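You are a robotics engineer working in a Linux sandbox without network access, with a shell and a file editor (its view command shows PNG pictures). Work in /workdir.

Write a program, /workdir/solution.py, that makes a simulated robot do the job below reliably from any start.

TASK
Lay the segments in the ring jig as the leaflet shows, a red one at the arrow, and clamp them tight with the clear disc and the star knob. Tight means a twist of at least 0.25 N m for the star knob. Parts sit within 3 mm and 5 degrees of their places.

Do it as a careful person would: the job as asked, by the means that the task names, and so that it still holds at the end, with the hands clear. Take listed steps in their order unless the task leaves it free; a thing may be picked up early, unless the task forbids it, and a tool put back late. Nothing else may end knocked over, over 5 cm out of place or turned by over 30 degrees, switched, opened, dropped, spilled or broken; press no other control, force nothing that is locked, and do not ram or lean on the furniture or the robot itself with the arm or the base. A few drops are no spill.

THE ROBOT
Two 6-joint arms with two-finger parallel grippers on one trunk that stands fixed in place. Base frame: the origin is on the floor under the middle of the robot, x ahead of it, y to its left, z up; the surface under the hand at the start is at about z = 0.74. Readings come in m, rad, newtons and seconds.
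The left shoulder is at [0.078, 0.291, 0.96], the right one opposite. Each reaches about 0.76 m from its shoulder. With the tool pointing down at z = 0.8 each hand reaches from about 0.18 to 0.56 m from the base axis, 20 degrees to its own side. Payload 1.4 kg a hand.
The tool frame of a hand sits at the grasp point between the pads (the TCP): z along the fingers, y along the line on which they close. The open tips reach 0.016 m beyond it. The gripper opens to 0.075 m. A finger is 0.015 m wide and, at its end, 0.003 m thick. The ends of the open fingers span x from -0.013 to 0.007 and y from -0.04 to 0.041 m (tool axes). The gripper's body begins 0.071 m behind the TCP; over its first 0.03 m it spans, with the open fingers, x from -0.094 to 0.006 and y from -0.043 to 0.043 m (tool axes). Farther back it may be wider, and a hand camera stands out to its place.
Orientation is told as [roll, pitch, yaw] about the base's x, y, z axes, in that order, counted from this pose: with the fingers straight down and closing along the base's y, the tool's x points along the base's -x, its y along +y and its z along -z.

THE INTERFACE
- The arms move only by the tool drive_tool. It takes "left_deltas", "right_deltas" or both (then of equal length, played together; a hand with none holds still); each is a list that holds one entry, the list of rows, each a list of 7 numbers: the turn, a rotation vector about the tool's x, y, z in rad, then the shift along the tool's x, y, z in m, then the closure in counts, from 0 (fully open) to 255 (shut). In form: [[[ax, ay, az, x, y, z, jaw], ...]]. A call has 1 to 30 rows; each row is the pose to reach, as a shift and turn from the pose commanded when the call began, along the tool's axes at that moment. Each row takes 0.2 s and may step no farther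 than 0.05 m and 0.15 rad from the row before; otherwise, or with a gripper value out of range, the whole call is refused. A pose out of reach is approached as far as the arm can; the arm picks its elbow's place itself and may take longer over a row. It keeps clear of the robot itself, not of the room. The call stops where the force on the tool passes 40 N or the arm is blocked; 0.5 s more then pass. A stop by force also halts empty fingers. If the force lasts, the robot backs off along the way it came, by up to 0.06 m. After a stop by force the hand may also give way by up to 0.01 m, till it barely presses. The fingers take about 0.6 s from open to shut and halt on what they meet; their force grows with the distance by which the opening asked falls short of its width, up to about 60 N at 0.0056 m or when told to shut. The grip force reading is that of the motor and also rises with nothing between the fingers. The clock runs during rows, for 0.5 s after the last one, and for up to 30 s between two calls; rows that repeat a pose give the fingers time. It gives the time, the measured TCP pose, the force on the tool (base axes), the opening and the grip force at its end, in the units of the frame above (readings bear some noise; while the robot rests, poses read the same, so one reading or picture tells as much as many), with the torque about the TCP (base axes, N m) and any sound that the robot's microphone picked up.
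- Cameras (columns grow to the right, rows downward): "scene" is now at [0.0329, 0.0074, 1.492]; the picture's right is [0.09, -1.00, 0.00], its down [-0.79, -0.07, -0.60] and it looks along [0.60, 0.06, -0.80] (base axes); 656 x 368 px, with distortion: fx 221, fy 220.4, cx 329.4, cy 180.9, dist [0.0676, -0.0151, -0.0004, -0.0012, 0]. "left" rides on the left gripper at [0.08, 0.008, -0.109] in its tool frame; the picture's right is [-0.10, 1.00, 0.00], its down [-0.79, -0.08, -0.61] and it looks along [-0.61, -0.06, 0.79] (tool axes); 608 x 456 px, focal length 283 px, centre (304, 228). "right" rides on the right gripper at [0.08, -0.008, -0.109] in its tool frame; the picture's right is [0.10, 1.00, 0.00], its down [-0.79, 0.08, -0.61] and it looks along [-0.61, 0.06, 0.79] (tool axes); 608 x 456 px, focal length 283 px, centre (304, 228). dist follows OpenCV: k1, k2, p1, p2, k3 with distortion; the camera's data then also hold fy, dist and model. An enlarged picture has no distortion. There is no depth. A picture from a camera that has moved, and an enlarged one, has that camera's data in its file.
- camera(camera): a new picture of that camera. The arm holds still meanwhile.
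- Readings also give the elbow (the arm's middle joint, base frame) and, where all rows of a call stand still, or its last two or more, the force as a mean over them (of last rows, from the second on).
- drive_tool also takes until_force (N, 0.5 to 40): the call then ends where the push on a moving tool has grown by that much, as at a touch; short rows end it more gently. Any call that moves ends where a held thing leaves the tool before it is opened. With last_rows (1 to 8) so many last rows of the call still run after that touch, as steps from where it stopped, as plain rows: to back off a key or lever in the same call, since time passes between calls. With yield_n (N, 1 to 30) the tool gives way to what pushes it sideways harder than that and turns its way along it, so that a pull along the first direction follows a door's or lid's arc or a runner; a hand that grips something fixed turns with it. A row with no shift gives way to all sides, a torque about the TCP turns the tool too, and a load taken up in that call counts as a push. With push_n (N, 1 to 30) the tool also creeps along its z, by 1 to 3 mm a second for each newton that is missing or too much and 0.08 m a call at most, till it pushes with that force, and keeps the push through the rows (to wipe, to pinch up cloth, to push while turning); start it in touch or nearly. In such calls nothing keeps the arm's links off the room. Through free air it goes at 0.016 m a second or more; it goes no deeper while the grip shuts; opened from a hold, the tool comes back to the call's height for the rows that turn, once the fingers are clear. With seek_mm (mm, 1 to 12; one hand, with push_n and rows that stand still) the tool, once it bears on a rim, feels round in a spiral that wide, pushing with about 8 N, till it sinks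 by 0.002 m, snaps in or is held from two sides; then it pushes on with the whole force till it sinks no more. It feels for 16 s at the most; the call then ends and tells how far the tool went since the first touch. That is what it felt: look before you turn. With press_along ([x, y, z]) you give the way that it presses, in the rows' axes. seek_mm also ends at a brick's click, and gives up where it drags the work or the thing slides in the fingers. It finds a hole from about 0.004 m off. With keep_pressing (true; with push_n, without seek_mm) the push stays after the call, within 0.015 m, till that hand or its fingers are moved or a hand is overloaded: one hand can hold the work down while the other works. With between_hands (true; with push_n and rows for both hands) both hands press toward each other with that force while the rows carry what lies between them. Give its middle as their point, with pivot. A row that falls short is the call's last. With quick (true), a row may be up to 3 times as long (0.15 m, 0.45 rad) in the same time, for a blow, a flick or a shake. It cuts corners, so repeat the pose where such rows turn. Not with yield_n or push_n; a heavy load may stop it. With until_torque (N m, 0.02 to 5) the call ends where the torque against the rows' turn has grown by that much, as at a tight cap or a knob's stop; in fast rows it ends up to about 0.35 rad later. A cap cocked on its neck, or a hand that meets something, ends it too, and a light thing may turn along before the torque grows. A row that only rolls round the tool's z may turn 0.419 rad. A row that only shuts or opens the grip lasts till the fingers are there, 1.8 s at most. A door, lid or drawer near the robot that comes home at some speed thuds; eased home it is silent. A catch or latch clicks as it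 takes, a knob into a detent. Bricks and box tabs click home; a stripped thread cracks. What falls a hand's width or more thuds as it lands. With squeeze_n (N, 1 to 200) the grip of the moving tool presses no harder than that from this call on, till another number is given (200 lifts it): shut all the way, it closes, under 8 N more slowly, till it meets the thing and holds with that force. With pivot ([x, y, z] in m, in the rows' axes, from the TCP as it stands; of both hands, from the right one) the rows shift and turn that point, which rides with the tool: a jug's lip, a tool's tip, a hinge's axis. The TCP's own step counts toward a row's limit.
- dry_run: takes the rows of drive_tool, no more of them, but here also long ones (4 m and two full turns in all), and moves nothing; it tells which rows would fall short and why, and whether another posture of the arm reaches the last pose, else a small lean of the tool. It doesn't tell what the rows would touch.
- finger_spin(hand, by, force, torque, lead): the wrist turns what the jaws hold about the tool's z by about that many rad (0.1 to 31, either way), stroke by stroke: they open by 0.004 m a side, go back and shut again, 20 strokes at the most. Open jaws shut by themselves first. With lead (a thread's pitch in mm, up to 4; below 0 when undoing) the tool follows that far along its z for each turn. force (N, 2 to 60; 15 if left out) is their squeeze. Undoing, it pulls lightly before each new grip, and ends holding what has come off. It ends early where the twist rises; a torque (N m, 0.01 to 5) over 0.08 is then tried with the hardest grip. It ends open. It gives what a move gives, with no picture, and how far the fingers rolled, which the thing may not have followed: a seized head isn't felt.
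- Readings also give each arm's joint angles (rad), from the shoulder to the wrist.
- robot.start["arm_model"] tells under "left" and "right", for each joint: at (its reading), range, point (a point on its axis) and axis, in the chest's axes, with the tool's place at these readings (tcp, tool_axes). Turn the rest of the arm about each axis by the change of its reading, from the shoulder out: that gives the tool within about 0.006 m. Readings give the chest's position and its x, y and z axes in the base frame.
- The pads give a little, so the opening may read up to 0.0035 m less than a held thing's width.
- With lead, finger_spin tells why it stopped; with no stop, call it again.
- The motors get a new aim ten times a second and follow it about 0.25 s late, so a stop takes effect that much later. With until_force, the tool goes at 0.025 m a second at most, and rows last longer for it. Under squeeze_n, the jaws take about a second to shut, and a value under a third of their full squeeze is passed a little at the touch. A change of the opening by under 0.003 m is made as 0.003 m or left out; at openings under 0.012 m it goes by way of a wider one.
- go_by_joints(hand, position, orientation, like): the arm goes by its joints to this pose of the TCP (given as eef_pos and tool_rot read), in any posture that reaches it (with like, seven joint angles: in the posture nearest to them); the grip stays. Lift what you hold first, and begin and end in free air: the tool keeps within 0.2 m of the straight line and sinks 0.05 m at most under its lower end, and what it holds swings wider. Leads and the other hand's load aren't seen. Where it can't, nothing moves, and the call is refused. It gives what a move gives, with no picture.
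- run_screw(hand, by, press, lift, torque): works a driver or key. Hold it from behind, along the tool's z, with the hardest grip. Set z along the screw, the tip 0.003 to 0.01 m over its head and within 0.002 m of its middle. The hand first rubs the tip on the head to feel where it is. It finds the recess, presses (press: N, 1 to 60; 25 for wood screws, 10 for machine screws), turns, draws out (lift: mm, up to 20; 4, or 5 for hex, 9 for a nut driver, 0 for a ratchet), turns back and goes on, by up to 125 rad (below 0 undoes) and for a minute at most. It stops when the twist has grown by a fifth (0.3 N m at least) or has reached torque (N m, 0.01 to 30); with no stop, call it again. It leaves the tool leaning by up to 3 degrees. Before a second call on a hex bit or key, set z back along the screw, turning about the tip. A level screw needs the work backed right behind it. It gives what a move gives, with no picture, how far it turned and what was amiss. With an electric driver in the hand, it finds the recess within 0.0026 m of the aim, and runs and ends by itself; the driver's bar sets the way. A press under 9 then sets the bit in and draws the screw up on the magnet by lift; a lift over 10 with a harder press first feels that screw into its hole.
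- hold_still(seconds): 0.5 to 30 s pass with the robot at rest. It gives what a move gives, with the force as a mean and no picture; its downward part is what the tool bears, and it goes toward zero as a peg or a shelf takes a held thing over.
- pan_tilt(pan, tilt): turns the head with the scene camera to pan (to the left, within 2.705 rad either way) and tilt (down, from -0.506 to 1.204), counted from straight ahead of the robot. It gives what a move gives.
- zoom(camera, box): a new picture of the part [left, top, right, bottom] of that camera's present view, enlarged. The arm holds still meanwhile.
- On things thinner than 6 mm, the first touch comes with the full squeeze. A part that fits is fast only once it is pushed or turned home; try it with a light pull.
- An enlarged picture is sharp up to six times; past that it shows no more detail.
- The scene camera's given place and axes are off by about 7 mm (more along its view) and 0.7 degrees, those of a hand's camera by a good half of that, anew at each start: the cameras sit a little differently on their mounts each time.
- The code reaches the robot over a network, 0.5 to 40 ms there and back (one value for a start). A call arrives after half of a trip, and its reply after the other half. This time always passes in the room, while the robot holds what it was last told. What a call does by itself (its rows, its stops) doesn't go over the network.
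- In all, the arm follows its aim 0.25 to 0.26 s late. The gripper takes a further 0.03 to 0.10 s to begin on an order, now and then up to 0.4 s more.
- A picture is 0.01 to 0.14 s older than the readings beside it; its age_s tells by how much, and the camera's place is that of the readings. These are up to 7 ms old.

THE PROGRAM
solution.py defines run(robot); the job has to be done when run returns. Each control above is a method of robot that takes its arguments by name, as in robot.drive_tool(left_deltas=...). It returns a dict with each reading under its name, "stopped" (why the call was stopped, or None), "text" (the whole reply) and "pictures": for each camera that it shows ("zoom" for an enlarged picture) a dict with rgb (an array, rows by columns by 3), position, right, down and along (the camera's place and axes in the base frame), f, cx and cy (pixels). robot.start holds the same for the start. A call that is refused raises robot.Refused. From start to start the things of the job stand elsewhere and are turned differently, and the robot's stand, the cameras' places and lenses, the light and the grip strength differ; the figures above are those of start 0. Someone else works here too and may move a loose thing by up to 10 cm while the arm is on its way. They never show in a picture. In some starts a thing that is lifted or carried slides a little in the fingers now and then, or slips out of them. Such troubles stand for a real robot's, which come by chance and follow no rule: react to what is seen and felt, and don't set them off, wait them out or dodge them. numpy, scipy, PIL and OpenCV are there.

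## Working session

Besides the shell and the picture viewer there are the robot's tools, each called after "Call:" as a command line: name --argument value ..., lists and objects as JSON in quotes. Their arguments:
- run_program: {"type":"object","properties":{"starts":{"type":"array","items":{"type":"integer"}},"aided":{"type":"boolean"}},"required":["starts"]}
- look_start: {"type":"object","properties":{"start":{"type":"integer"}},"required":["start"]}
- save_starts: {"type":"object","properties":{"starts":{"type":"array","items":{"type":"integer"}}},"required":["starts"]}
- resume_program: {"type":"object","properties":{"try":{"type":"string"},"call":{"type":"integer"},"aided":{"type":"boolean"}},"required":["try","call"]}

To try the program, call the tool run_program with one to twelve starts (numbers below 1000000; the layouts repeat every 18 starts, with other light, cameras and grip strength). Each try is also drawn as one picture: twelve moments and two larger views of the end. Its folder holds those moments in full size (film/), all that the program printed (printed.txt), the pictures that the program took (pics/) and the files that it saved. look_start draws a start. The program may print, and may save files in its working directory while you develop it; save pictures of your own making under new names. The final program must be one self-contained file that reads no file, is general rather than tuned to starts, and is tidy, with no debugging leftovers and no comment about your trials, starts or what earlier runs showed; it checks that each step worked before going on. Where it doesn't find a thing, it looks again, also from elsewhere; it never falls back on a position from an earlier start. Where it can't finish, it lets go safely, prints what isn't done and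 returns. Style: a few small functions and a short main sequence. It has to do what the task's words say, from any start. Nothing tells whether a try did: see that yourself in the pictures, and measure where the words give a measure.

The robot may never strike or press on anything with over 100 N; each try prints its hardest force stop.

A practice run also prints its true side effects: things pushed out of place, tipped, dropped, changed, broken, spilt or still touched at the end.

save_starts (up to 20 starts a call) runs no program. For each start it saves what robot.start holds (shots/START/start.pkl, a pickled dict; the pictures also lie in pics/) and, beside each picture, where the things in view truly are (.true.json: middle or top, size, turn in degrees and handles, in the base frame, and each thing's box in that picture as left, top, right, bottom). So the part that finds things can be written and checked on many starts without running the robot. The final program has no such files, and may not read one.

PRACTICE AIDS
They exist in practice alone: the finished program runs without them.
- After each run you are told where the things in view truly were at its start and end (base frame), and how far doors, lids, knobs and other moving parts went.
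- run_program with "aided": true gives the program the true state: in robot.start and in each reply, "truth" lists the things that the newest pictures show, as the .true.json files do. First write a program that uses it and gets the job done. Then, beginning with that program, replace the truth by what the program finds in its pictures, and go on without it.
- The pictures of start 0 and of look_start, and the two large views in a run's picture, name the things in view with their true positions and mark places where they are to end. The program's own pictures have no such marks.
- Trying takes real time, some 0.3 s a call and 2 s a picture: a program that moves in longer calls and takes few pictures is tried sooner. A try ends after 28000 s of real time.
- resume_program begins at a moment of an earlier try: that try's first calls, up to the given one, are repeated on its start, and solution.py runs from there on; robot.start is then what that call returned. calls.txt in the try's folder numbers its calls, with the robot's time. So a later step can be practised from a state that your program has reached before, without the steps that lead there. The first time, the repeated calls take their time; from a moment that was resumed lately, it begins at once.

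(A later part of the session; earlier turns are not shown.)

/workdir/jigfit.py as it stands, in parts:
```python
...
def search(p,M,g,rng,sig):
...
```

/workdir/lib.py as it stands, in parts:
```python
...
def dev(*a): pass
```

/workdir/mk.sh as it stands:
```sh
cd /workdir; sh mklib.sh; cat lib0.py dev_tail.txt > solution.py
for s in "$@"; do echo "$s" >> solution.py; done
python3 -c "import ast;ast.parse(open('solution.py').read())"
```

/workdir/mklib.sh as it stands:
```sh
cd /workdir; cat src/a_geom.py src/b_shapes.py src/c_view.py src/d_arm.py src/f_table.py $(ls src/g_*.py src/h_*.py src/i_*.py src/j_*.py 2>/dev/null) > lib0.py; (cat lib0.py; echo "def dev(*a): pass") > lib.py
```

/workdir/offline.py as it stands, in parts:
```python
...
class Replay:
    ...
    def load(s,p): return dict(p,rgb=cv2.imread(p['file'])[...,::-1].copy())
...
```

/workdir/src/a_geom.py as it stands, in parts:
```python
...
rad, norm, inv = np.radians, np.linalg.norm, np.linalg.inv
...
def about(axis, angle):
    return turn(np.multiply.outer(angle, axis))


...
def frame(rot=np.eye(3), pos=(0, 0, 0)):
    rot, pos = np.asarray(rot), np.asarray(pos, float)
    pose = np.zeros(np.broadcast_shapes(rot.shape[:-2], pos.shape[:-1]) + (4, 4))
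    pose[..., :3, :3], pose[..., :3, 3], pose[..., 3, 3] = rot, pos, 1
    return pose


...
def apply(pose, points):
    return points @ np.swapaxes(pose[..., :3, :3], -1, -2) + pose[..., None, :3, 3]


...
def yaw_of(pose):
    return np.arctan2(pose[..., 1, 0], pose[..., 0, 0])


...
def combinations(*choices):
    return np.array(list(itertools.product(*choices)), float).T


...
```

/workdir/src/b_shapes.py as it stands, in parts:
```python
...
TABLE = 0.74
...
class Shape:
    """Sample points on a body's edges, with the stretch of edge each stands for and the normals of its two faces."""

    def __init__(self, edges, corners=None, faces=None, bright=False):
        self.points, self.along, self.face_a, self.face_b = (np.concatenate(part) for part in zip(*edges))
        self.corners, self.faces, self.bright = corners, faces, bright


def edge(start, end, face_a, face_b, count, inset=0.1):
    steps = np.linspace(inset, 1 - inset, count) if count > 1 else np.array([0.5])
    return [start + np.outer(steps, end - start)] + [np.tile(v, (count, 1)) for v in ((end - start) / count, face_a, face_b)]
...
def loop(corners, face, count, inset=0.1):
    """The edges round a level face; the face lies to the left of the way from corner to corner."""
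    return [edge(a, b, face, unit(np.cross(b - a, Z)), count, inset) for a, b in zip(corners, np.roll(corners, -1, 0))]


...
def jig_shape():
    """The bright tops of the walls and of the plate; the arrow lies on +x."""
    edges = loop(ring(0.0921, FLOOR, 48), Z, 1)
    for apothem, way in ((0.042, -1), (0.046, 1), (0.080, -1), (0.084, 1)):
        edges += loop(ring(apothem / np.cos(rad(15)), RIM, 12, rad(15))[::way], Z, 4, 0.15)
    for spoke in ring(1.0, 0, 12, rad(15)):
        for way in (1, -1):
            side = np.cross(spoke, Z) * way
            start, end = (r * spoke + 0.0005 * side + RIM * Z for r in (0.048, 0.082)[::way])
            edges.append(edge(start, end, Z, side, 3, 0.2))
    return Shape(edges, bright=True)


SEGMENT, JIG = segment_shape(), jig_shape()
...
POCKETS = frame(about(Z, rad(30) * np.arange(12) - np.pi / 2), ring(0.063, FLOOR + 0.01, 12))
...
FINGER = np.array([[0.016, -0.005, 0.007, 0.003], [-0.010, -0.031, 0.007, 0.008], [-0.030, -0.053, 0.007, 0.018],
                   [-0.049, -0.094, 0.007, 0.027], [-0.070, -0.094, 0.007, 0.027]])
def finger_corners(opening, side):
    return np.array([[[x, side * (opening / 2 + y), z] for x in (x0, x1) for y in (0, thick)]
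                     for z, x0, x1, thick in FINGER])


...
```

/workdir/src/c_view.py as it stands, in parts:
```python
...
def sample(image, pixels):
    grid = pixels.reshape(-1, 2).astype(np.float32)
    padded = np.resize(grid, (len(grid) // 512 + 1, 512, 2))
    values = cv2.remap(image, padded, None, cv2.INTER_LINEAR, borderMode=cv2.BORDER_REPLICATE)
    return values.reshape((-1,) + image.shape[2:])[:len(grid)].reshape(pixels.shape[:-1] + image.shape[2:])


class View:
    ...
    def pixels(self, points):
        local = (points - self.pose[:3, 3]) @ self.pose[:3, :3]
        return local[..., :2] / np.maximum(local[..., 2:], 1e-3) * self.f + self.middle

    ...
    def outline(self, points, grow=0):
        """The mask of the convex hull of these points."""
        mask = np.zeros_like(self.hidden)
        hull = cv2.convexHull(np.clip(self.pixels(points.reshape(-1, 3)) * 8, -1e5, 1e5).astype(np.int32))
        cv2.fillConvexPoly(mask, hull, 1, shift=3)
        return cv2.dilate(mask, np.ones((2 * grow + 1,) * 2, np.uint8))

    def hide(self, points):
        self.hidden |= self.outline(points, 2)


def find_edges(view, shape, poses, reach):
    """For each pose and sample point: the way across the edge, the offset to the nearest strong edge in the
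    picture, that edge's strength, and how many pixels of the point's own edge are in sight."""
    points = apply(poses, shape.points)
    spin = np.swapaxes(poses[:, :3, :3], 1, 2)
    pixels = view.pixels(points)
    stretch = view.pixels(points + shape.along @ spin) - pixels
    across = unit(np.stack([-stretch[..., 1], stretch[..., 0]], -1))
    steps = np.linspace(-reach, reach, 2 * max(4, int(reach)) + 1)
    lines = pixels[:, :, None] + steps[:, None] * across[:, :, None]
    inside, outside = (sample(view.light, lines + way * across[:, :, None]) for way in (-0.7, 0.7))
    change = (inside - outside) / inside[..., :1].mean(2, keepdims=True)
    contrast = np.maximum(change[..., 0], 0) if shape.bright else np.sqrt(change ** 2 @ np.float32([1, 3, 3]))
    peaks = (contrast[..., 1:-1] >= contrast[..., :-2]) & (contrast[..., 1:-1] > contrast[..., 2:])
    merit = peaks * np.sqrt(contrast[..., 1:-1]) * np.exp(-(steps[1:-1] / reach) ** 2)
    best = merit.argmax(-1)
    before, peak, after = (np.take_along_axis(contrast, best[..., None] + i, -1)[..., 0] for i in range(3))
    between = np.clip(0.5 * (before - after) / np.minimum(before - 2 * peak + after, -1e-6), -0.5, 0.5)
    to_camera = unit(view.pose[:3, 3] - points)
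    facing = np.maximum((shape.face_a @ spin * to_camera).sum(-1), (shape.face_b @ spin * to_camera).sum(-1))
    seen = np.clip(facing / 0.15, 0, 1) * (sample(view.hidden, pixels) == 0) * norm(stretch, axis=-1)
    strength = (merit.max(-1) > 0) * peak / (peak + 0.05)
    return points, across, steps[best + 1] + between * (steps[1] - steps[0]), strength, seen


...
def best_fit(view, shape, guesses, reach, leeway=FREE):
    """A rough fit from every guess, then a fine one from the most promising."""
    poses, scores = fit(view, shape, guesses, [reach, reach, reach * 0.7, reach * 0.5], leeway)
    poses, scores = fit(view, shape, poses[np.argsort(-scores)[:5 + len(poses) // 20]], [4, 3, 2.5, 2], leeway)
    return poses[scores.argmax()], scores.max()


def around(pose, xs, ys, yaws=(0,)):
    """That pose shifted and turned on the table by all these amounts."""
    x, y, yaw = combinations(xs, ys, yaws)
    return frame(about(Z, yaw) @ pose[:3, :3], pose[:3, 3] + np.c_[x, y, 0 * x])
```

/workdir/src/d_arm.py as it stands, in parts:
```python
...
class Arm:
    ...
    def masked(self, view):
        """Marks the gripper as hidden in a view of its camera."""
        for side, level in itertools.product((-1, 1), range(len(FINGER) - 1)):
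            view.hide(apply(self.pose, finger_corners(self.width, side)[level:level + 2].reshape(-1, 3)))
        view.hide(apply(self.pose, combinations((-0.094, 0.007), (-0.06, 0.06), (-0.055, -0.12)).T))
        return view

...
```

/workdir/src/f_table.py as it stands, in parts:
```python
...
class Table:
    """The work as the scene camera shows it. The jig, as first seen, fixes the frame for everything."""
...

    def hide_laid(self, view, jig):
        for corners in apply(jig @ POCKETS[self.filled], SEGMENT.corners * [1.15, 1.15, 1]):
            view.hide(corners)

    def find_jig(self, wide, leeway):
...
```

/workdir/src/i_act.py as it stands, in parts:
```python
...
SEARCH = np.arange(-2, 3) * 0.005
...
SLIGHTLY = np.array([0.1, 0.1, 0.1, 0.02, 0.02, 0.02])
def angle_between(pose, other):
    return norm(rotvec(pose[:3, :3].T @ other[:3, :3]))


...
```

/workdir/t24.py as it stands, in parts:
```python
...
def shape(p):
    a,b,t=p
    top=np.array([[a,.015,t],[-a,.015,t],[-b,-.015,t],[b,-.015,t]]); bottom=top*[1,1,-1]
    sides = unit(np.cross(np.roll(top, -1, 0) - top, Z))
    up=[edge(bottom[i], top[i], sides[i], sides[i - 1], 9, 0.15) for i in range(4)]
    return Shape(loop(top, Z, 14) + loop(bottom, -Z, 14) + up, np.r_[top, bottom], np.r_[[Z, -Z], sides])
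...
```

```bash
cd /workdir; cat src/h_plan.py src/i_act.py src/j_main.py dev_tail.txt
```

```text
# ---------------------------------------------------------------- choosing grasps and places

HOVER = 0.06
NEVER = 100.0  # the cost of what can't be done


def segment_grasps():
    """Tool poses in a segment's frame, the width that each spans, and a cost for how poorly it holds."""
    kinds = [(Y, 0.030, 0.0, (0.011, 0, 0.01), 0.2, 0.0), (Z, 0.020, 0.001, (0.014, 0.014, 0), 0.11, 0.0),
             (X, 0.038, 0.013, (0, 0.002, 0.01), 0.35, 1.2)]
    found = []
    for closing, width, outward, face, least, extra in kinds:
        sign, angle, shift, depth = combinations((1, -1), rad(np.arange(0, 360, 7.5)), (-0.007, -0.0035, 0, 0.0035),
                                                 (-0.005, -0.002, 0.0015, 0.005))
        y, z = np.outer(sign, closing), about(closing, angle) @ np.roll(closing, 1)
        poses = frame(np.stack([np.cross(y, z), y, z], -1), outward * Y) @ frame(pos=np.c_[-shift, 0 * shift, depth - 0.016])
        patch = apply(inv(poses), np.unique(combinations(*[np.linspace(-1, 1, 12)] * 3).T * face, axis=0) + outward * Y)
        share = ((patch[..., 2] < 0.016) & (patch[..., 0] < 0.007) & (patch[..., 0] > patch[..., 2] - 0.02)).mean(1)
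        cost = extra - 0.6 * np.log(share + 0.01) + 30 * abs(shift + 0.002)
        found.append([part[share > least] for part in (poses, np.full(len(poses), width), cost)])
    return [np.concatenate(parts) for parts in zip(*found)]


GRASPS, WIDTHS, GRASP_COSTS = segment_grasps()


def backed(tools, distance):
    """Tool poses drawn back from a grasp: as nearly upward as the pads allow."""
    closing = tools[..., :3, 1]
    return shifted(tools, distance * unit(Z - closing * closing[..., 2:]))


def strain(arm, tools, rise=HOVER):
    """A cost for leaning and for nearing the arm's limits, at these poses and above them."""
    leeway = np.minimum(arm.leeway(tools), arm.leeway(backed(tools, rise)))
    lean = np.arccos(np.clip(-tools[..., 2, 2], -1, 1))
    return np.where((leeway > 0) & (lean < rad(60)), 1.5 * lean ** 2 + np.exp(-abs(leeway) / 0.12), NEVER)


def pick_costs(arm, segment, heights):
    """For each grasp: the cost of taking this segment by it, and the room to leave beside each pad."""
    tools = segment.pose @ GRASPS
    costs, rooms = GRASP_COSTS + strain(arm, tools), np.zeros(len(GRASPS))
    for width in np.unique(WIDTHS):
        left = np.nonzero((costs < NEVER) & (WIDTHS == width))[0]
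        for room in (0, 0.0035, 0.006, 0.009):
            path = np.array([backed(tools[left], back) for back in (0, 0.012, 0.03)])
            left = left[heights.clearance(path, width + 2 * room).min(0) > 0.002]
            rooms[left] = room
    return np.where(rooms > 0, costs + 150 * (0.009 - rooms), NEVER), rooms


def pocket_costs(arm, table, colour, heights, grasps, short=0.0015):
    """For each grasp and pocket: the cost of lowering a segment to within short of the pocket's floor."""
    tools = shifted(table.pockets, short * Z) @ grasps[:, None]
    costs = strain(arm, tools, 0.03) + 2 * (1 - abs(grasps[:, None, 2, 2]))
    costs[abs(grasps[:, 1, 1]) < 0.95] = NEVER
    blocked = heights.gap(table.pockets, SEGMENT_TOP.points * 0.8) < 0.005
    costs[:, blocked | (np.array(PATTERN) != colour)] = NEVER
    open_to = costs < NEVER
    room = np.minimum(*(heights.clearance(tools[open_to], opening) for opening in (0.030, 0.038)))
    costs[open_to] += NEVER * (room < 0)
    return costs


def upright(pose):
    """A segment is alike on both sides: this is its pose with z upward."""
    return pose if pose[2, 2] > 0 else pose @ frame(DOWN)


def rest_poses(arms, table, colour, heights):
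    """Free places for a segment to lie flat, with the cost of laying it in the jig from there."""
    spots = combinations(np.arange(0.29, 0.56, 0.015), np.arange(-0.2, 0.2, 0.015), [0]).T
    levels = heights.under(spots[:, None] + np.concatenate([ring(r, 0, 40) for r in np.arange(0, 0.05, 0.008)]))
    spots[:, 2] = levels[:, 0] + 0.01
    spots = spots[(np.ptp(levels, axis=1) < 0.001) & (levels[:, 0] < TABLE + BOARD + 0.001)]
    spots = spots[np.argsort(norm(spots[:, :2] - [0.34, 0], axis=1))[:40:5]]
    poses = frame(about(Z, rad(np.arange(0, 360, 15))), spots[:, None])
    costs = np.full(poses.shape[:2], NEVER)
    plain = GRASPS[(GRASPS[:, 2, 2] < -0.999) & (WIDTHS == 0.03) & (norm(GRASPS[:, :3, 3] - 0.0145 * Z, axis=1) < 0.004)]
    for arm in arms:
        laying = pocket_costs(arm, table, colour, heights, plain).min(1)
        costs = np.minimum(costs, (strain(arm, poses[:, :, None] @ plain) + laying).min(-1))
    costs = np.max([np.roll(costs, step, 1) for step in (-1, 0, 1)], 0) + 2 * norm(spots[:, None, :2] - [0.34, 0], axis=-1)
    return poses.reshape(-1, 4, 4), np.minimum(costs.ravel(), 10)


def plan_release(arm, grasps, widths, costs, rests, heights):
    """The best of these grasps for setting a segment down, flat or so that it tips flat: cost, index and tool pose."""
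    index, flip, tip = combinations(range(len(grasps)), (0, 1), rad([0, 12, 24, 32, 40]))
    index = index.astype(int)
    tools = frame(about(Y, np.pi * flip)) @ grasps[index]
    tools = frame(turn(unit(np.cross(tools[:, :3, 2], -Z)) * tip[:, None])) @ tools
    lowest = apply(tools @ inv(grasps[index]), SEGMENT.corners)[..., 2].min(1)
    tools = shifted(tools, np.outer(-0.01 - lowest, Z))
    lean = np.arccos(np.clip(-tools[:, 2, 2], -1, 1))
    costs = costs[index] + 2 * tip + lean ** 2 + NEVER * (lean > rad(60))
    for width in np.unique(widths):
        these = np.nonzero((widths[index] == width) & (costs < NEVER))[0]
        costs[these] += NEVER * (Heights().clearance(shifted(tools[these], [0.5, 0, TABLE + 0.01]), width + 0.01) < 0.002)
    best = np.argsort(costs)[:30]
    tools = rests[0][:, None] @ tools[best]
    costs = costs[best] + rests[1][:, None] + strain(arm, tools)
    for place, way in zip(*np.unravel_index(np.argsort(costs, None)[:400], costs.shape)):
        path = np.array([backed(tools[place, way], back) for back in (0, 0.03)])
        if costs[place, way] < NEVER and heights.clearance(path, widths[index[best[way]]] + 0.01).min() > 0.001:
            return costs[place, way], index[best[way]], tools[place, way]
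    return NEVER, None, None


Move = collections.namedtuple('Move', 'cost arm segment grasp width room pocket')


def plan_move(arms, table, segments, whim):
    """The best way to lay one of these segments at once, or else to set one down so that it can be laid next."""
    picks, moves = [], []
    for segment in segments:
        segment.pose = upright(segment.pose)
        heights = table.heights(without=segment)
        for arm in arms:
            costs, rooms = pick_costs(arm, segment, heights)
            able = np.nonzero(costs < NEVER)[0]
            if len(able):
                picks.append((arm, segment, heights, able, costs[able] + whim * np.random.rand(len(able)), rooms[able]))
    for arm, segment, heights, able, costs, rooms in picks:
        totals = costs[:, None] + pocket_costs(arm, table, segment.colour, heights, GRASPS[able])
        i, pocket = np.unravel_index(totals.argmin(), totals.shape)
        moves.append(Move(totals.min(), arm, segment, GRASPS[able[i]], WIDTHS[able[i]], rooms[i], pocket))
    if min([move.cost for move in moves], default=NEVER) > 2.5:
        for arm, segment, heights, able, costs, rooms in picks:
            rests = rest_poses(arms, table, segment.colour, heights)
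            cost, i, _ = plan_release(arm, GRASPS[able], WIDTHS[able], costs, rests, heights)
            if cost < NEVER:
                moves.append(Move(cost + 1.5, arm, segment, GRASPS[able[i]], WIDTHS[able[i]], rooms[i], None))
    return min((move for move in moves if move.cost < NEVER), key=lambda move: move.cost, default=None)


# ---------------------------------------------------------------- taking and laying segments

SEARCH = np.arange(-2, 3) * 0.005
ON_PADS = np.array([0.005, 1, 0.005, 0.1, 0.0003, 0.1])
SLIGHTLY = np.array([0.1, 0.1, 0.1, 0.02, 0.02, 0.02])


def angle_between(pose, other):
    return norm(rotvec(pose[:3, :3].T @ other[:3, :3]))


def close_on(arm, tool, width, room):
    """Lowers the fingers round a thing of that width, shuts them and lifts it."""
    arm.opening = width + 2 * room
    arm.settle(backed(tool, 0.025), 0.001 + room / 8)
    arm.line(tool, 0.01, free=False)
    arm.grip(0)
    dev('grip', arm, f'width {arm.width:.4f} miss {((arm.pose - tool)[:3, 3] * 1e3).round(1)}')  # DEV
    if not -0.005 < arm.width - width < 0.003:
        let_go(arm, width + 2 * room)
        raise Trouble('the fingers did not close on it as they should')
    arm.line(backed(tool, 0.04))


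def let_go(arm, opening):
    arm.grip(opening)
    arm.held = None
    arm.line(backed(arm.pose, 0.04))


def take(table, move):
    """Finds the segment again from close above it, and picks it up."""
    arm, segment = move.arm, move.segment
    arm.opening = OPEN
    arm.travel(backed(segment.pose @ move.grasp, HOVER), table.heights())
    view = arm.masked(arm.look(segment.pose[:3, 3], 0.2))
    seen, score = best_fit(view, SEGMENT, around(segment.pose, SEARCH, SEARCH), 8)
    dev('take', arm, f'{score:.2f} off {((seen - segment.pose)[:3, 3] * 1e3).round(1)} {np.degrees(angle_between(seen, segment.pose)):.1f}deg', view, (SEGMENT, seen))  # DEV
    if score < 0.42:
        table.loose.remove(segment)
        raise Trouble('the segment is not where it was')
    if angle_between(seen, segment.pose) > rad(12) or abs(seen[2, 3] - segment.pose[2, 3]) > 0.008:
        segment.pose = seen
        raise Trouble('the segment lies otherwise than it seemed')
    seen = seen if face_down(seen) is None else face_down(seen)
    table.loose.remove(segment)
    close_on(arm, seen @ move.grasp, move.width, move.room)
    arm.held = Segment(segment.colour, inv(move.grasp))


def check_hold(arm, view):
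    """Finds where the held segment sits between the fingers. Faces that lie on the pads can only slide on them."""
    pose, leeway = arm.held.pose, FREE
    if arm.width < 0.033:
        closing = pose[:3, abs(pose[1, :3]).argmax()]
        pose, leeway = frame(swing_onto(closing * np.sign(closing[1]), Y) @ pose[:3, :3], pose[:3, 3] * [1, 0, 1]), ON_PADS
    x, z, slew = combinations((-0.004, 0, 0.004), (-0.004, 0, 0.004), (-0.25, 0, 0.25))
    guesses = frame(about(Y, slew) @ pose[:3, :3], pose[:3, 3] + np.c_[x, 0 * x, z])
    seen, score = best_fit(view.seen_from(arm.mount), SEGMENT, guesses, 8, leeway)
    dev('hold', arm, f'{score:.2f} moved {((seen - arm.held.pose)[:3, 3] * 1e3).round(1)} {np.degrees(angle_between(seen, arm.held.pose)):.1f}deg', view, (SEGMENT, arm.pose @ seen))  # DEV
    if score < 0.4:
        raise Trouble('the held segment is not to be made out')
    arm.held.pose = seen


def sight_jig(arm, table, view, jig):
    """Where the jig is for this hand in this posture."""
    table.hide_laid(arm.masked(view), jig)
    if arm.held:
        view.hide(apply(arm.pose, arm.held.corners))
    seen, score = best_fit(view, JIG, around(jig, SEARCH[1:4], SEARCH[1:4]), 8, SLIGHTLY)
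    dev('jig', arm, f'{score:.2f} off {((seen - jig)[:3, 3] * 1e3).round(1)} {np.degrees(angle_between(seen, jig)):.1f}deg', view, (JIG, seen))  # DEV
    if score < 0.3:
        raise Trouble('the jig is not where it was')
    return seen


def lay(arm, table, pocket):
    """Brings the held segment over its pocket by sight, lowers it, and lets go once it is down in it."""
    def tool_at(height):
        return jig @ shifted(POCKETS[pocket] @ frame(pos=0.0005 * Y), height * Z) @ inv(arm.held.pose)

    def miss():
        return apply(inv(jig @ POCKETS[pocket]) @ arm.pose @ arm.held.pose, SEGMENT.corners[4:]) - SEGMENT.corners[4:]

    def look(free=True):
        view = arm.look(arm.pose[:3, 3], 0.2)
        if free:
            check_hold(arm, view)
        return sight_jig(arm, table, view, jig)

    jig = table.jig
    arm.travel(tool_at(0.032), table.heights())
    jig = look()
    arm.settle(tool_at(0.012), 0.001)
    jig = look()
    dev('above', arm, f'{(miss().mean(0) * 1e3).round(1)}')  # DEV
    if norm(miss().mean(0)[:2]) > 0.0014:
        arm.settle(tool_at(0.012), 0.001)
    arm.line(tool_at(-0.002), 0.005, free=False)
    dev('down', arm, f'{(miss().mean(0) * 1e3).round(1)}')  # DEV
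    jig = look(free=False)
    dev('seen', arm, f'{(miss().mean(0) * 1e3).round(1)} top {miss()[:, 2].max() * 1e3:.1f}')  # DEV
    if miss()[:, 2].max() > 0.0035:
        arm.feel(10, 4)
        dev('felt', arm, f'{(miss().mean(0) * 1e3).round(1)} {arm.reply["text"][:0]} {[k for k in arm.reply if not k.startswith(("left_", "right_"))]} {arm.reply["text"][-300:]!r}')  # DEV
        jig = look(free=False)
        dev('seen', arm, f'{(miss().mean(0) * 1e3).round(1)} top {miss()[:, 2].max() * 1e3:.1f}')  # DEV
    if miss()[:, 2].max() > 0.005:
        raise Trouble('the segment does not go into its pocket')
    let_go(arm, 0.038)


def set_down(arms, arm, table):
    """Puts the held segment on a free place, turned so that it can be laid from there."""
    heights, width = table.heights(), np.array([arm.width + 0.002])
    rests = rest_poses(arms, table, arm.held.colour, heights)
    _, _, tool = plan_release(arm, inv(arm.held.pose)[None], width, np.zeros(1), rests, heights)
    if tool is None:
        raise Trouble('there is no place to put the segment')
    arm.travel(backed(tool, 0.03), heights)
    arm.line(shifted(tool, -0.0015 * Z), 0.008, free=False)
    let_go(arm, width[0] + 0.01)


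def place(arms, arm, table):
    """Lays the held segment if this grasp allows it, else sets it down."""
    check_hold(arm, arm.look(arm.pose[:3, 3], 0.2))
    arm.held.pose = arm.held.pose @ frame(DOWN if arm.held.pose[2, 2] > 0 else np.eye(3))
    costs = pocket_costs(arm, table, arm.held.colour, table.heights(), inv(arm.held.pose)[None], 0.003)[0]
    dev('place', arm, f'{costs.argmin()} {costs.min():.2f}')  # DEV
    if costs.min() < 3:
        lay(arm, table, costs.argmin())
    else:
        set_down(arms, arm, table)


def withdraw(arms):
    for arm in arms:
        if abs(arm.aim - REST[arm.side]).max() > 0.001:
            arm.go([arm.angles_for(backed(arm.pose, 0.02)), arm.lifted(arm.angles, 0.92)])
            arm.park()


def run(robot):
    robot = dev_start(robot)  # DEV
    arms = [Arm(robot, side) for side in ('left', 'right')]
    for arm in arms:
        arm.park()
    table = Table(robot)
    table.survey()
    for arm in arms:
        calibrate(arm, table)
    troubles = 0
    for _ in range(STEPS):
        try:
            withdraw(arms)
            table.survey()
            dev('survey', None, f'filled {table.filled} loose {"".join(s.colour[0] for s in table.loose)}')  # DEV
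            wanted = [c for c in LAYING_ORDER if any(PATTERN[i] == c and i not in table.filled for i in range(12))]
            if not wanted:
                break
            holding = [arm for arm in arms if arm.held]
            if not holding:
                move = plan_move(arms, table, [s for s in table.loose if s.colour == wanted[0]], 0.3 * troubles)
                if move is None:
                    raise Trouble('no segment can be taken')
                dev('move', move.arm, f'{move.segment.colour} at {move.segment.pose[:3, 3].round(3)} cost {move.cost:.1f} w {move.width} room {move.room} pocket {move.pocket}')  # DEV
                take(table, move)
                holding = [move.arm]
            place(arms, holding[0], table)
            troubles = 0
        except Trouble as trouble:
            troubles += 1
            print('TROUBLE', trouble)
            if troubles > 3:
                break
    withdraw(arms)


# ---- dev harness
VERBOSE = True
STEPS = 30
_dev = {'n': 0}
class Logged:
    def __init__(s, robot):
        s._r = robot; s.start = robot.start; s.Refused = robot.Refused; s.calls = 0; s.last = robot.start; s.truth = None
    def __getattr__(s, name):
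        f = getattr(s._r, name)
        def g(**k):
            r = f(**k); s.calls += 1; s.last = r
            if r.get('truth'): s.truth = r['truth']
            return r
        return g
def dev_start(robot):
    np.set_printoptions(suppress=True, linewidth=200)
    _dev['robot'] = Logged(robot); _dev['file'] = open('dev.txt', 'w'); _dev['views'] = []
    return _dev['robot']
def dev(tag, arm, text, view=None, *marks):
    r = _dev['robot']; name = ''
    if view is not None:
        _dev['n'] += 1; name = f"d{_dev['n']:03d}_{tag}.jpg"
        im = cv2.resize(view.rgb[..., ::-1], None, fx=1.5, fy=1.5, interpolation=cv2.INTER_CUBIC)
        for shape, poses in marks:
            for p in np.reshape(poses, (-1, 4, 4)):
                seen = find_edges(view, shape, p[None], 2.5)[4]
                for u in view.pixels(apply(p, shape.points))[seen[0] > 0]:
                    cv2.circle(im, tuple((((u + .5) * 1.5 - .5) * 8).astype(int).tolist()), 10, (0, 255, 0), -1, cv2.LINE_AA, 3)
        cv2.putText(im, f'{name} {text}', (3, 16), 0, .55, (255, 0, 255), 1)
        cv2.imwrite(name, im, [cv2.IMWRITE_JPEG_QUALITY, 85])
        _dev['views'].append(dict(name=name, rgb=view.rgb, f=view.f, middle=view.middle, pose=view.pose, hidden=np.packbits(view.hidden), marks=[m[1] for m in marks], tool=arm.pose if arm else None, truth=r.truth))
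    print(f"[{r.calls} {r.last.get('t', 0):.0f}s] {tag} {arm.side[0] if arm else ''} {text} {name}", file=_dev['file'], flush=True)
_run = run
def run(robot):
    import pickle, traceback
    try:
        _run(robot)
    except Exception:
        print(traceback.format_exc()[-900:])
    pickle.dump({'LOG': LOG, 'views': _dev['views'] if KEEP else []}, open('dev.pkl', 'wb'))
KEEP = True
```

```bash
cd /workdir; tail -n 60 runs/019_start7/dev.txt | cut -c1-200; ls runs/019_start7 | tail -n 40; cat mont.py; cat t24.py
```

```text
[504 0s] take r 0.82 off [-1.7  2.8  1.5] 1.5deg d116_take.jpg
[507 786s] grip r width 0.0292 miss [0.  0.3 0.3] 
[510 0s] hold r 0.73 moved [0.2 0.4 0. ] 0.3deg d117_hold.jpg
[510 0s] place r 5 0.21 
[514 0s] hold r 0.73 moved [-0.2  0.1  0.3] 2.2deg d118_hold.jpg
[514 0s] jig r 0.70 off [0.5 0.4 0.3] 0.4deg d119_jig.jpg
[517 0s] hold r 0.62 moved [ 0.4 -0.2 -0.5] 0.2deg d120_hold.jpg
[517 0s] jig r 0.61 off [ 0.1 -0.1 -0. ] 0.2deg d121_jig.jpg
[517 0s] above r [-0.  -1.1 11. ] 
[518 798s] down r [-0.8  0.2  0.7] 
[520 0s] jig r 0.63 off [-0.2 -0.7  0. ] 0.2deg d122_jig.jpg
[520 0s] seen r [-1.5 -0.   0.9] top 1.0 
[527 0s] laid  rpdprpderedp [0.91 0.85 0.77 0.84 0.91 0.88 0.79 0.43 0.89 0.4  0.85 0.83] [0.4 0.6 0.6 0.6 0.4 0.4 0.3 1.6 0.4 1.9 0.7 0.7] d123_laid.jpg
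[527 0s] survey  filled [0, 1, 2, 3, 4, 5, 6, 8, 10, 11] loose pp 
[527 0s] move l pale at [0.55  0.274 0.768] cost 1.9 w 0.03 room 0.009 pocket 9 
[531 0s] take l 0.84 off [1.4 0.2 2.9] 0.1deg d124_take.jpg
[536 825s] grip l width 0.0289 miss [-0.   1.9  0.7] 
[539 0s] hold l 0.71 moved [-1.2 -0.2  2. ] 0.2deg d125_hold.jpg
[539 0s] place l 9 0.46 
[543 0s] hold l 0.67 moved [ 0.3  0.  -0.4] 0.8deg d126_hold.jpg
[543 0s] jig l 0.52 off [2.3 2.3 0.1] 0.5deg d127_jig.jpg
[548 0s] hold l 0.62 moved [ 0.4  0.  -0.1] 1.2deg d128_hold.jpg
[548 0s] jig l 0.30 off [-1.9 -1.4 -0.5] 0.7deg d129_jig.jpg
[548 0s] above l [ 1.7  3.1 12.6] 
[553 860s] down l [ 0.7 -0.1  0.1] 
[555 0s] jig l 0.30 off [-0.3  0.   0.7] 0.8deg d130_jig.jpg
[560 0s] laid  rpdprpderedp [0.91 0.85 0.76 0.83 0.91 0.88 0.8  0.43 0.89 0.39 0.85 0.84] [0.5 0.6 0.6 0.6 0.4 0.4 0.3 1.7 0.4 1.9 0.7 0.7] d131_laid.jpg
[560 0s] survey  filled [0, 1, 2, 3, 4, 5, 6, 8, 10, 11] loose p 
[562 0s] hold l 0.70 moved [-0.4 -0.1  0.2] 1.2deg d132_hold.jpg
[562 0s] place l 9 0.47 
[566 0s] hold l 0.70 moved [ 0.   0.  -0.1] 0.0deg d133_hold.jpg
[566 0s] jig l 0.50 off [1.5 1.  0.3] 0.4deg d134_jig.jpg
[570 0s] hold l 0.60 moved [-0.3  0.   0.6] 1.7deg d135_hold.jpg
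[570 0s] jig l 0.36 off [-0.9 -0.2 -0. ] 0.2deg d136_jig.jpg
[570 0s] above l [ 1.4  0.2 11.4] 
[572 884s] down l [ 0.8 -0.7  0.9] 
[574 0s] jig l 0.30 off [-5.5 -1.3  2.9] 2.6deg d137_jig.jpg
[579 0s] laid  rpdprpderedp [0.91 0.85 0.77 0.83 0.91 0.88 0.78 0.42 0.89 0.41 0.85 0.83] [0.5 0.6 0.6 0.6 0.4 0.4 0.3 1.6 0.4 1.9 0.9 0.7] d138_laid.jpg
[579 0s] survey  filled [0, 1, 2, 3, 4, 5, 6, 8, 10, 11] loose p 
[581 0s] hold l 0.69 moved [ 0.2 -0.1 -0.5] 1.7deg d139_hold.jpg
[581 0s] place l 9 0.46 
[585 0s] hold l 0.71 moved [ 0.1  0.1 -0.2] 0.1deg d140_hold.jpg
[585 0s] jig l 0.51 off [1.  1.  0.2] 0.4deg d141_jig.jpg
[591 0s] hold l 0.61 moved [-1.6 -0.   1.8] 0.3deg d142_hold.jpg
[591 0s] jig l 0.39 off [-0.8 -0.2 -0.2] 0.3deg d143_jig.jpg
[591 0s] above l [ 5.1 -0.3 13. ] 
[593 915s] down l [-0.1  0.1  5.5] 
[595 0s] jig l 0.31 off [-0.   0.5 -0.4] 0.2deg d144_jig.jpg
[595 0s] seen l [ 0.2 -0.4  6.1] top 6.1 
[601 0s] laid  rpdprpderedp [0.91 0.86 0.74 0.84 0.92 0.88 0.79 0.44 0.89 0.42 0.86 0.84] [0.5 0.6 0.6 0.6 0.4 0.3 0.3 1.7 0.3 1.9 0.5 0.7] d145_laid.jpg
[601 0s] survey  filled [0, 1, 2, 3, 4, 5, 6, 8, 10, 11] loose p 
[603 0s] hold l 0.70 moved [ 1.4 -0.1 -1.7] 1.6deg d146_hold.jpg
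[603 0s] place l 9 0.49 
[607 0s] hold l 0.73 moved [ 0.1  0.1 -0.2] 0.1deg d147_hold.jpg
[607 0s] jig l 0.39 off [1.1 0.7 0. ] 0.8deg d148_jig.jpg
[613 0s] hold l 0.59 moved [-0.   0.1  0.4] 1.5deg d149_hold.jpg
[613 0s] jig l 0.45 off [-0.7  0.5 -0.1] 0.3deg d150_jig.jpg
[613 0s] above l [ 2.9 -0.5 12.4] 
[615 957s] down l [ 1.  -0.7  0.3] 
[617 0s] jig l 0.28 off [ 4.9  0.6 -3.8] 1.4deg d151_jig.jpg
d119_jig.jpg
d120_hold.jpg
d121_jig.jpg
d122_jig.jpg
d123_laid.jpg
d124_take.jpg
d125_hold.jpg
d126_hold.jpg
d127_jig.jpg
d128_hold.jpg
d129_jig.jpg
d130_jig.jpg
d131_laid.jpg
d132_hold.jpg
d133_hold.jpg
d134_jig.jpg
d135_hold.jpg
d136_jig.jpg
d137_jig.jpg
d138_laid.jpg
d139_hold.jpg
d140_hold.jpg
d141_jig.jpg
d142_hold.jpg
d143_jig.jpg
d144_jig.jpg
d145_laid.jpg
d146_hold.jpg
d147_hold.jpg
d148_jig.jpg
d149_hold.jpg
d150_jig.jpg
d151_jig.jpg
dev.pkl
dev.txt
film
film.png
pics
printed.txt
solution.py
import sys,cv2,numpy as np
def mont(ims,cols,w=None,out='v/m.png'):
    ims=[cv2.imread(i) if isinstance(i,str) else i for i in ims]
    w=w or ims[0].shape[1]
    ims=[cv2.resize(i,(w,int(i.shape[0]*w/i.shape[1])),interpolation=cv2.INTER_AREA if w<i.shape[1] else cv2.INTER_CUBIC) for i in ims]
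    h=max(i.shape[0] for i in ims)
    rows=(len(ims)+cols-1)//cols
    M=np.zeros((rows*h,cols*w,3),np.uint8)
    for k,i in enumerate(ims): M[k//cols*h:k//cols*h+i.shape[0],k%cols*w:k%cols*w+w]=i
    cv2.imwrite(out,M)
if __name__=='__main__':
    mont(sys.argv[3:],int(sys.argv[1]),int(sys.argv[2]))
from lib import *
import pickle,sys
np.set_printoptions(precision=2,suppress=True,linewidth=190)
def load(run):
    out=[]
    for v in pickle.load(open(f'runs/{run}/dev.pkl','rb'))['views']:
        w=View({'rgb':v['rgb'],'f':v['f'],'cx':v['middle'][0]+.5,'cy':v['middle'][1]+.5},v['pose'])
        w.hidden=np.unpackbits(v['hidden']).reshape(w.hidden.shape); w.d=v; w.name=v['name']; out.append(w)
    return out
def shape(p):
    a,b,t=p
    top=np.array([[a,.015,t],[-a,.015,t],[-b,-.015,t],[b,-.015,t]]); bottom=top*[1,1,-1]
    sides = unit(np.cross(np.roll(top, -1, 0) - top, Z))
    up=[edge(bottom[i], top[i], sides[i], sides[i - 1], 9, 0.15) for i in range(4)]
    return Shape(loop(top, Z, 14) + loop(bottom, -Z, 14) + up, np.r_[top, bottom], np.r_[[Z, -Z], sides])
if __name__=='__main__':
  for run in sys.argv[1:]:
    for v in load(run):
        if 'take' not in v.name: continue
        p0=np.array([.019,.01096,.01]); S=shape(p0); pose=v.d['marks'][0]
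        pts,across,off,st,seen=find_edges(v,S,pose[None],3)
        target=(v.pixels(pts[0])*across[0]).sum(1)+off[0]; w=st[0]*(seen[0]>0)
        def res(x):
            return w*((v.pixels(apply(pose@nudge(x[:6]),shape(p0+x[6:]).points))*across[0]).sum(1)-target)
        r=least_squares(res,np.zeros(9),x_scale=[.01]*3+[.001]*6,loss='soft_l1',f_scale=.3)
        print(v.name,(p0+r.x[6:])*2e3,'shift',(pose[:3,:3]@r.x[3:6])*1e3,np.std(r.fun[w>0]), 'f',v.f)
```

```bash
cd /workdir; python3 mont.py 2 800 runs/019_start7/d{127,129,137,151}_jig.jpg
```

```text
(no output)
```

View /workdir/v/m.png

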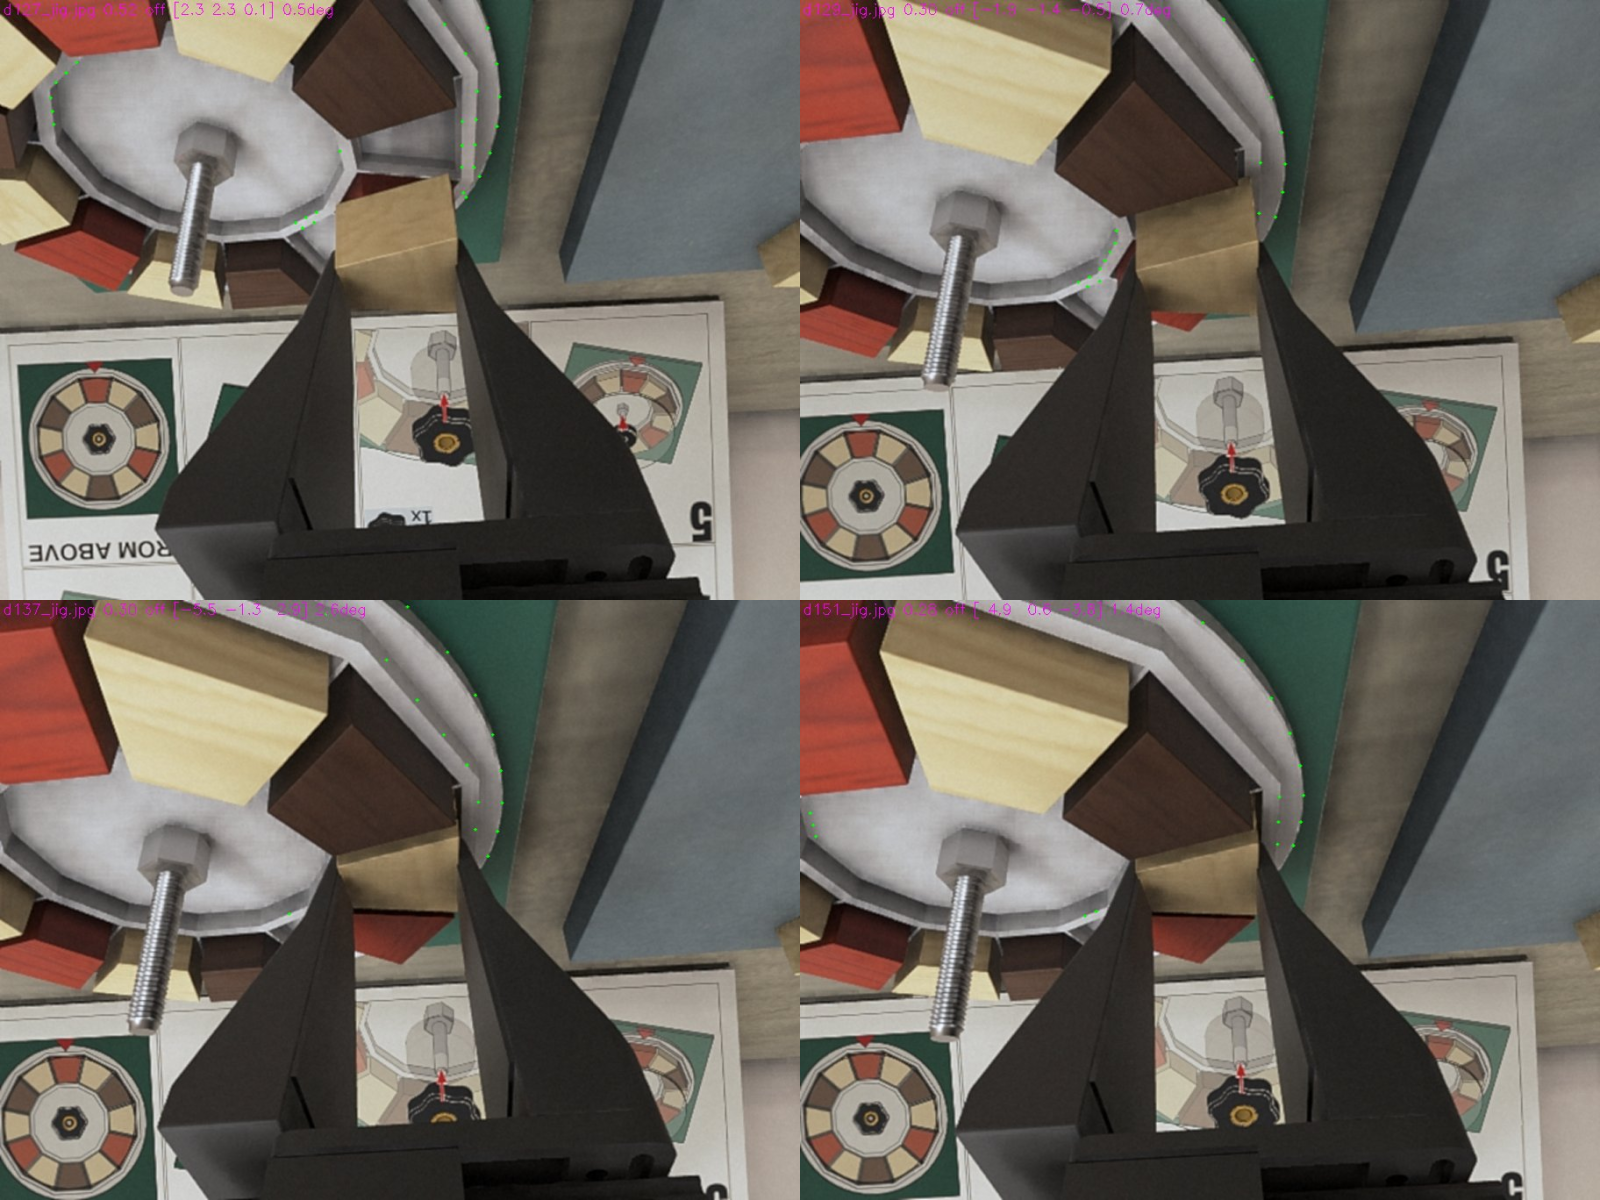

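```bash
cd /workdir; python3 - <<'E'
import re
def sub(f,a,b):
    s=open(f).read(); assert s.count(a)==1,(f,a,s.count(a)); open(f,'w').write(s.replace(a,b))
sub('src/b_shapes.py','''    """Sample points on a body's edges, with the stretch of edge each stands for and the normals of its two faces."""

    def __init__(self, edges, corners=None, faces=None, bright=False):
        self.points, self.along, self.face_a, self.face_b = (np.concatenate(part) for part in zip(*edges))
        self.corners, self.faces, self.bright = corners, faces, bright
''','''    """Sample points on a body's edges, with the stretch of edge each stands for and the normals of its two faces.
    Along a bright edge, the first face is known to be brighter than what lies beyond."""

    def __init__(self, edges=(), corners=None, faces=None, bright=()):
        self.parts = [np.concatenate(part) for part in zip(*bright, *edges)]
        self.points, self.along, self.face_a, self.face_b = self.parts
        self.bright = np.arange(len(self.points)) < sum(len(each[0]) for each in bright)
        self.corners, self.faces = corners, faces
''')
sub('src/b_shapes.py','return Shape(edges, bright=True)','return Shape(bright=edges)')
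sub('src/c_view.py',"contrast = np.maximum(change[..., 0], 0) if shape.bright else np.sqrt(change ** 2 @ np.float32([1, 3, 3]))",
"contrast = np.where(shape.bright[:, None], np.maximum(change[..., 0], 0), np.sqrt(change ** 2 @ np.float32([1, 3, 3])))")
sub('src/f_table.py','''    def hide_laid(self, view, jig):
        for corners in apply(jig @ POCKETS[self.filled], SEGMENT.corners * [1.15, 1.15, 1]):
            view.hide(corners)
''','''    def laid_jig(self, view, jig):
        """The shape of the laid segments' tops and of as much of the jig as they leave in sight."""
        covered = np.zeros_like(view.hidden)
        for corners in apply(jig @ POCKETS[self.filled], SEGMENT.corners * [1.15, 1.15, 1]):
            covered |= view.outline(corners, 2)
        in_sight = sample(covered, view.pixels(apply(jig, JIG.points))) == 0
        tops = [each for top in apply(POCKETS[self.filled], SEGMENT.corners[:4]) for each in loop(top, Z, 4, 0.15)]
        return Shape(tops, bright=[[part[in_sight] for part in JIG.parts]])
''')
sub('src/i_act.py','''    table.hide_laid(arm.masked(view), jig)
    if arm.held:
        view.hide(apply(arm.pose, arm.held.corners))
    seen, score = best_fit(view, JIG, around(jig, SEARCH[1:4], SEARCH[1:4]), 8, SLIGHTLY)
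    dev('jig', arm, f'{score:.2f} off {((seen - jig)[:3, 3] * 1e3).round(1)} {np.degrees(angle_between(seen, jig)):.1f}deg', view, (JIG, seen))  # DEV
''','''    shape = table.laid_jig(arm.masked(view), jig)
    if arm.held:
        view.hide(apply(arm.pose, arm.held.corners))
    seen, score = best_fit(view, shape, around(jig, SEARCH[1:4], SEARCH[1:4]), 8, SLIGHTLY)
    dev('jig', arm, f'{score:.2f} off {((seen - jig)[:3, 3] * 1e3).round(1)} {np.degrees(angle_between(seen, jig)):.1f}deg', view, (shape, seen))  # DEV
''')
E
sh mk.sh; cat > t29.py <<'E'
from t24 import *
import re
from offline import *
run=sys.argv[1]
V={v.name:v for v in load(run)}
filled=[];held=None
T=Table.__new__(Table)
ims=[]
for line in open(f'runs/{run}/dev.txt'):
    m=re.search(r'filled (\[.*\])',line)
    if m: T.filled=eval(m.group(1))
    m=re.search(r'd\d+_\w+.jpg',line)
    if not m: continue
    v=V[m.group(0)]
    if 'hold' in v.name: held=inv(v.d['tool'])@v.d['marks'][0]
    if 'jig' in v.name:
        tool=v.d['tool']; old=v.d['marks'][0]
        v.hidden[:]=1; v.hidden[3:-3,3:-3]=0
        for side, level in itertools.product((-1, 1), range(len(FINGER) - 1)):
            v.hide(apply(tool, finger_corners(0.029, side)[level:level + 2].reshape(-1, 3)))
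        v.hide(apply(tool, combinations((-0.094, 0.007), (-0.06, 0.06), (-0.055, -0.12)).T))
        v.hide(apply(tool@held,SEGMENT.corners))
        if 'J0' not in globals(): J0=frame(about(Z,yaw_of(old)),[*old[:2,3],TABLE])
        S=T.laid_jig(v,J0)
        seen,score=best_fit(v,S,around(J0,SEARCH[1:4],SEARCH[1:4]),8,SLIGHTLY)
        rel=inv(seen)@tool@held; relo=inv(old)@tool@held
        print(v.name,len(T.filled),line.split('jig')[1][:7],f'{score:.2f}',(seen-J0)[:3,3]*1e3,f'{np.degrees(angle_between(seen,J0)):.1f}','piece diff',(rel-relo)[:3,3]*1e3)
E
python3 t29.py 019_start7
```

```text
d022_jig.jpg 0  l 0.60 0.60 [ 0.   -0.02  0.02] 0.2 piece diff [ 0.   -0.01  0.01]
d024_jig.jpg 0  l 0.61 0.61 [-0.46  0.33 -0.05] 0.1 piece diff [ 0. -0.  0.]
d025_jig.jpg 0  l 0.62 0.62 [-0.96  0.13 -0.03] 0.3 piece diff [-0.  0.  0.]
d030_jig.jpg 1  l 0.61 0.61 [1.71 0.36 0.39] 0.2 piece diff [-0.1   0.03 -0.13]
d032_jig.jpg 1  l 0.63 0.63 [1.18 0.61 0.5 ] 0.3 piece diff [-0.01  0.   -0.01]
d033_jig.jpg 1  l 0.63 0.63 [0.52 0.32 0.46] 0.2 piece diff [-0.    0.01 -0.  ]
d041_jig.jpg 2  r 0.71 0.68 [0.12 0.06 0.2 ] 0.3 piece diff [-0.13  0.02 -0.18]
d043_jig.jpg 2  r 0.69 0.66 [ 0.01 -0.07 -0.01] 0.3 piece diff [-0.02  0.02 -0.04]
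d044_jig.jpg 2  r 0.69 0.67 [-0.27  0.35  0.05] 0.1 piece diff [-0.01  0.03 -0.02]
d045_jig.jpg 2  r 0.67 0.65 [ 0.54 -0.42 -0.68] 0.2 piece diff [ 0.    0.02 -0.01]
d050_jig.jpg 3  l 0.71 0.69 [-0.02  1.61  0.07] 0.2 piece diff [-0.32  0.04  0.26]
d052_jig.jpg 3  l 0.65 0.65 [-0.2   1.48 -0.09] 0.2 piece diff [-0.26  0.01  0.34]
d053_jig.jpg 3  l 0.66 0.65 [-0.26  1.5  -0.55] 0.3 piece diff [-0.32 -0.06  0.2 ]
d058_jig.jpg 4  r 0.61 0.64 [-0.26 -0.25 -0.05] 0.5 piece diff [-0.49  0.34 -0.31]
d060_jig.jpg 4  r 0.58 0.64 [-0.72 -0.59  0.05] 0.4 piece diff [-0.44  0.31 -0.28]
d061_jig.jpg 4  r 0.61 0.64 [-0.11 -0.69 -0.27] 0.6 piece diff [-0.39  0.28 -0.22]
d069_jig.jpg 5  r 0.76 0.73 [-0.37  0.47  0.83] 0.4 piece diff [-0.28  0.5  -0.54]
d071_jig.jpg 5  r 0.70 0.69 [-0.18 -0.3   0.57] 0.3 piece diff [-0.08  0.41 -0.1 ]
d072_jig.jpg 5  r 0.76 0.71 [-0.28  0.01  0.37] 0.3 piece diff [-0.06  0.44 -0.19]
d077_jig.jpg 6  l 0.64 0.67 [1.13 0.96 0.36] 0.1 piece diff [-0.22  0.19 -0.05]
d079_jig.jpg 6  l 0.59 0.64 [ 1.05 -0.14  0.55] 0.1 piece diff [-0.14  0.1   0.11]
d080_jig.jpg 6  l 0.61 0.64 [-0.08 -0.03  0.73] 0.3 piece diff [-0.03  0.15 -0.38]
d088_jig.jpg 7  r 0.66 0.61 [-1.02  0.21  0.16] 0.4 piece diff [-0.24  0.35 -0.38]
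d090_jig.jpg 7  r 0.60 0.53 [-1.3   0.21  0.05] 0.4 piece diff [-0.09  0.19 -0.3 ]
d091_jig.jpg 7  r 0.62 0.53 [-0.87 -0.26 -0.64] 0.4 piece diff [-0.14  0.16 -0.02]
d092_jig.jpg 7  r 0.62 0.56 [-2.01  1.42 -0.68] 0.2 piece diff [-0.13  0.37 -0.21]
d096_jig.jpg 7  r 0.65 0.62 [-1.1   0.03 -0.24] 0.4 piece diff [-0.26  0.43 -0.39]
d098_jig.jpg 7  r 0.60 0.55 [-1.17 -0.05 -0.43] 0.4 piece diff [-0.17  0.26  0.02]
d099_jig.jpg 7  r 0.62 0.51 [-1.63  0.28 -0.29] 0.5 piece diff [-0.    0.11 -0.41]
d107_jig.jpg 8  r 0.61 0.61 [-0.57 -0.6   1.06] 0.4 piece diff [-0.23 -0.05 -0.81]
d109_jig.jpg 8  r 0.56 0.54 [-0.82 -0.45  0.54] 0.5 piece diff [-0.24  0.15 -0.84]
d110_jig.jpg 8  r 0.62 0.56 [-1.05 -0.2   0.56] 0.4 piece diff [-0.36  0.11 -1.01]
d111_jig.jpg 8  r 0.60 0.57 [-0.05 -0.29 -0.03] 0.5 piece diff [-0.04  0.11 -0.83]
d119_jig.jpg 9  r 0.70 0.64 [0.07 0.95 0.63] 0.3 piece diff [0.62 0.19 0.25]
d121_jig.jpg 9  r 0.61 0.63 [0.23 0.89 0.67] 0.3 piece diff [0.42 0.34 0.03]
d122_jig.jpg 9  r 0.63 0.64 [0.22 0.24 0.41] 0.2 piece diff [0.32 0.32 0.09]
d127_jig.jpg 10  l 0.52 0.69 [2.27 2.72 0.54] 0.2 piece diff [0.49 0.41 0.03]
d129_jig.jpg 10  l 0.30 0.60 [0.23 1.28 0.33] 0.3 piece diff [0.37 0.37 0.06]
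d130_jig.jpg 10  l 0.30 0.62 [0.17 1.46 0.66] 0.4 piece diff [ 0.53  0.19 -0.04]
d134_jig.jpg 10  l 0.50 0.68 [1.35 1.44 0.81] 0.3 piece diff [ 0.53  0.35 -0.12]
d136_jig.jpg 10  l 0.36 0.63 [0.59 1.39 0.62] 0.5 piece diff [ 0.43  0.22 -0.04]
d137_jig.jpg 10  l 0.30 0.61 [0.15 1.11 0.67] 0.4 piece diff [3.85 1.49 3.62]
d141_jig.jpg 10  l 0.51 0.64 [0.88 1.39 0.83] 0.3 piece diff [ 0.27  0.1  -0.41]
d143_jig.jpg 10  l 0.39 0.61 [-0.01  1.16  0.71] 0.4 piece diff [ 0.35  0.22 -0.09]
d144_jig.jpg 10  l 0.31 0.61 [-0.21  1.63  0.43] 0.5 piece diff [ 0.33  0.21 -0.23]
d148_jig.jpg 10  l 0.39 0.62 [0.9  0.93 0.78] 0.3 piece diff [ 0.64  0.36 -0.12]
d150_jig.jpg 10  l 0.45 0.61 [0.12 1.52 0.64] 0.4 piece diff [ 0.32  0.23 -0.16]
d151_jig.jpg 10  l 0.28 0.61 [-0.15  1.1   0.7 ] 0.4 piece diff [-3.42 -0.69 -4.13]
```

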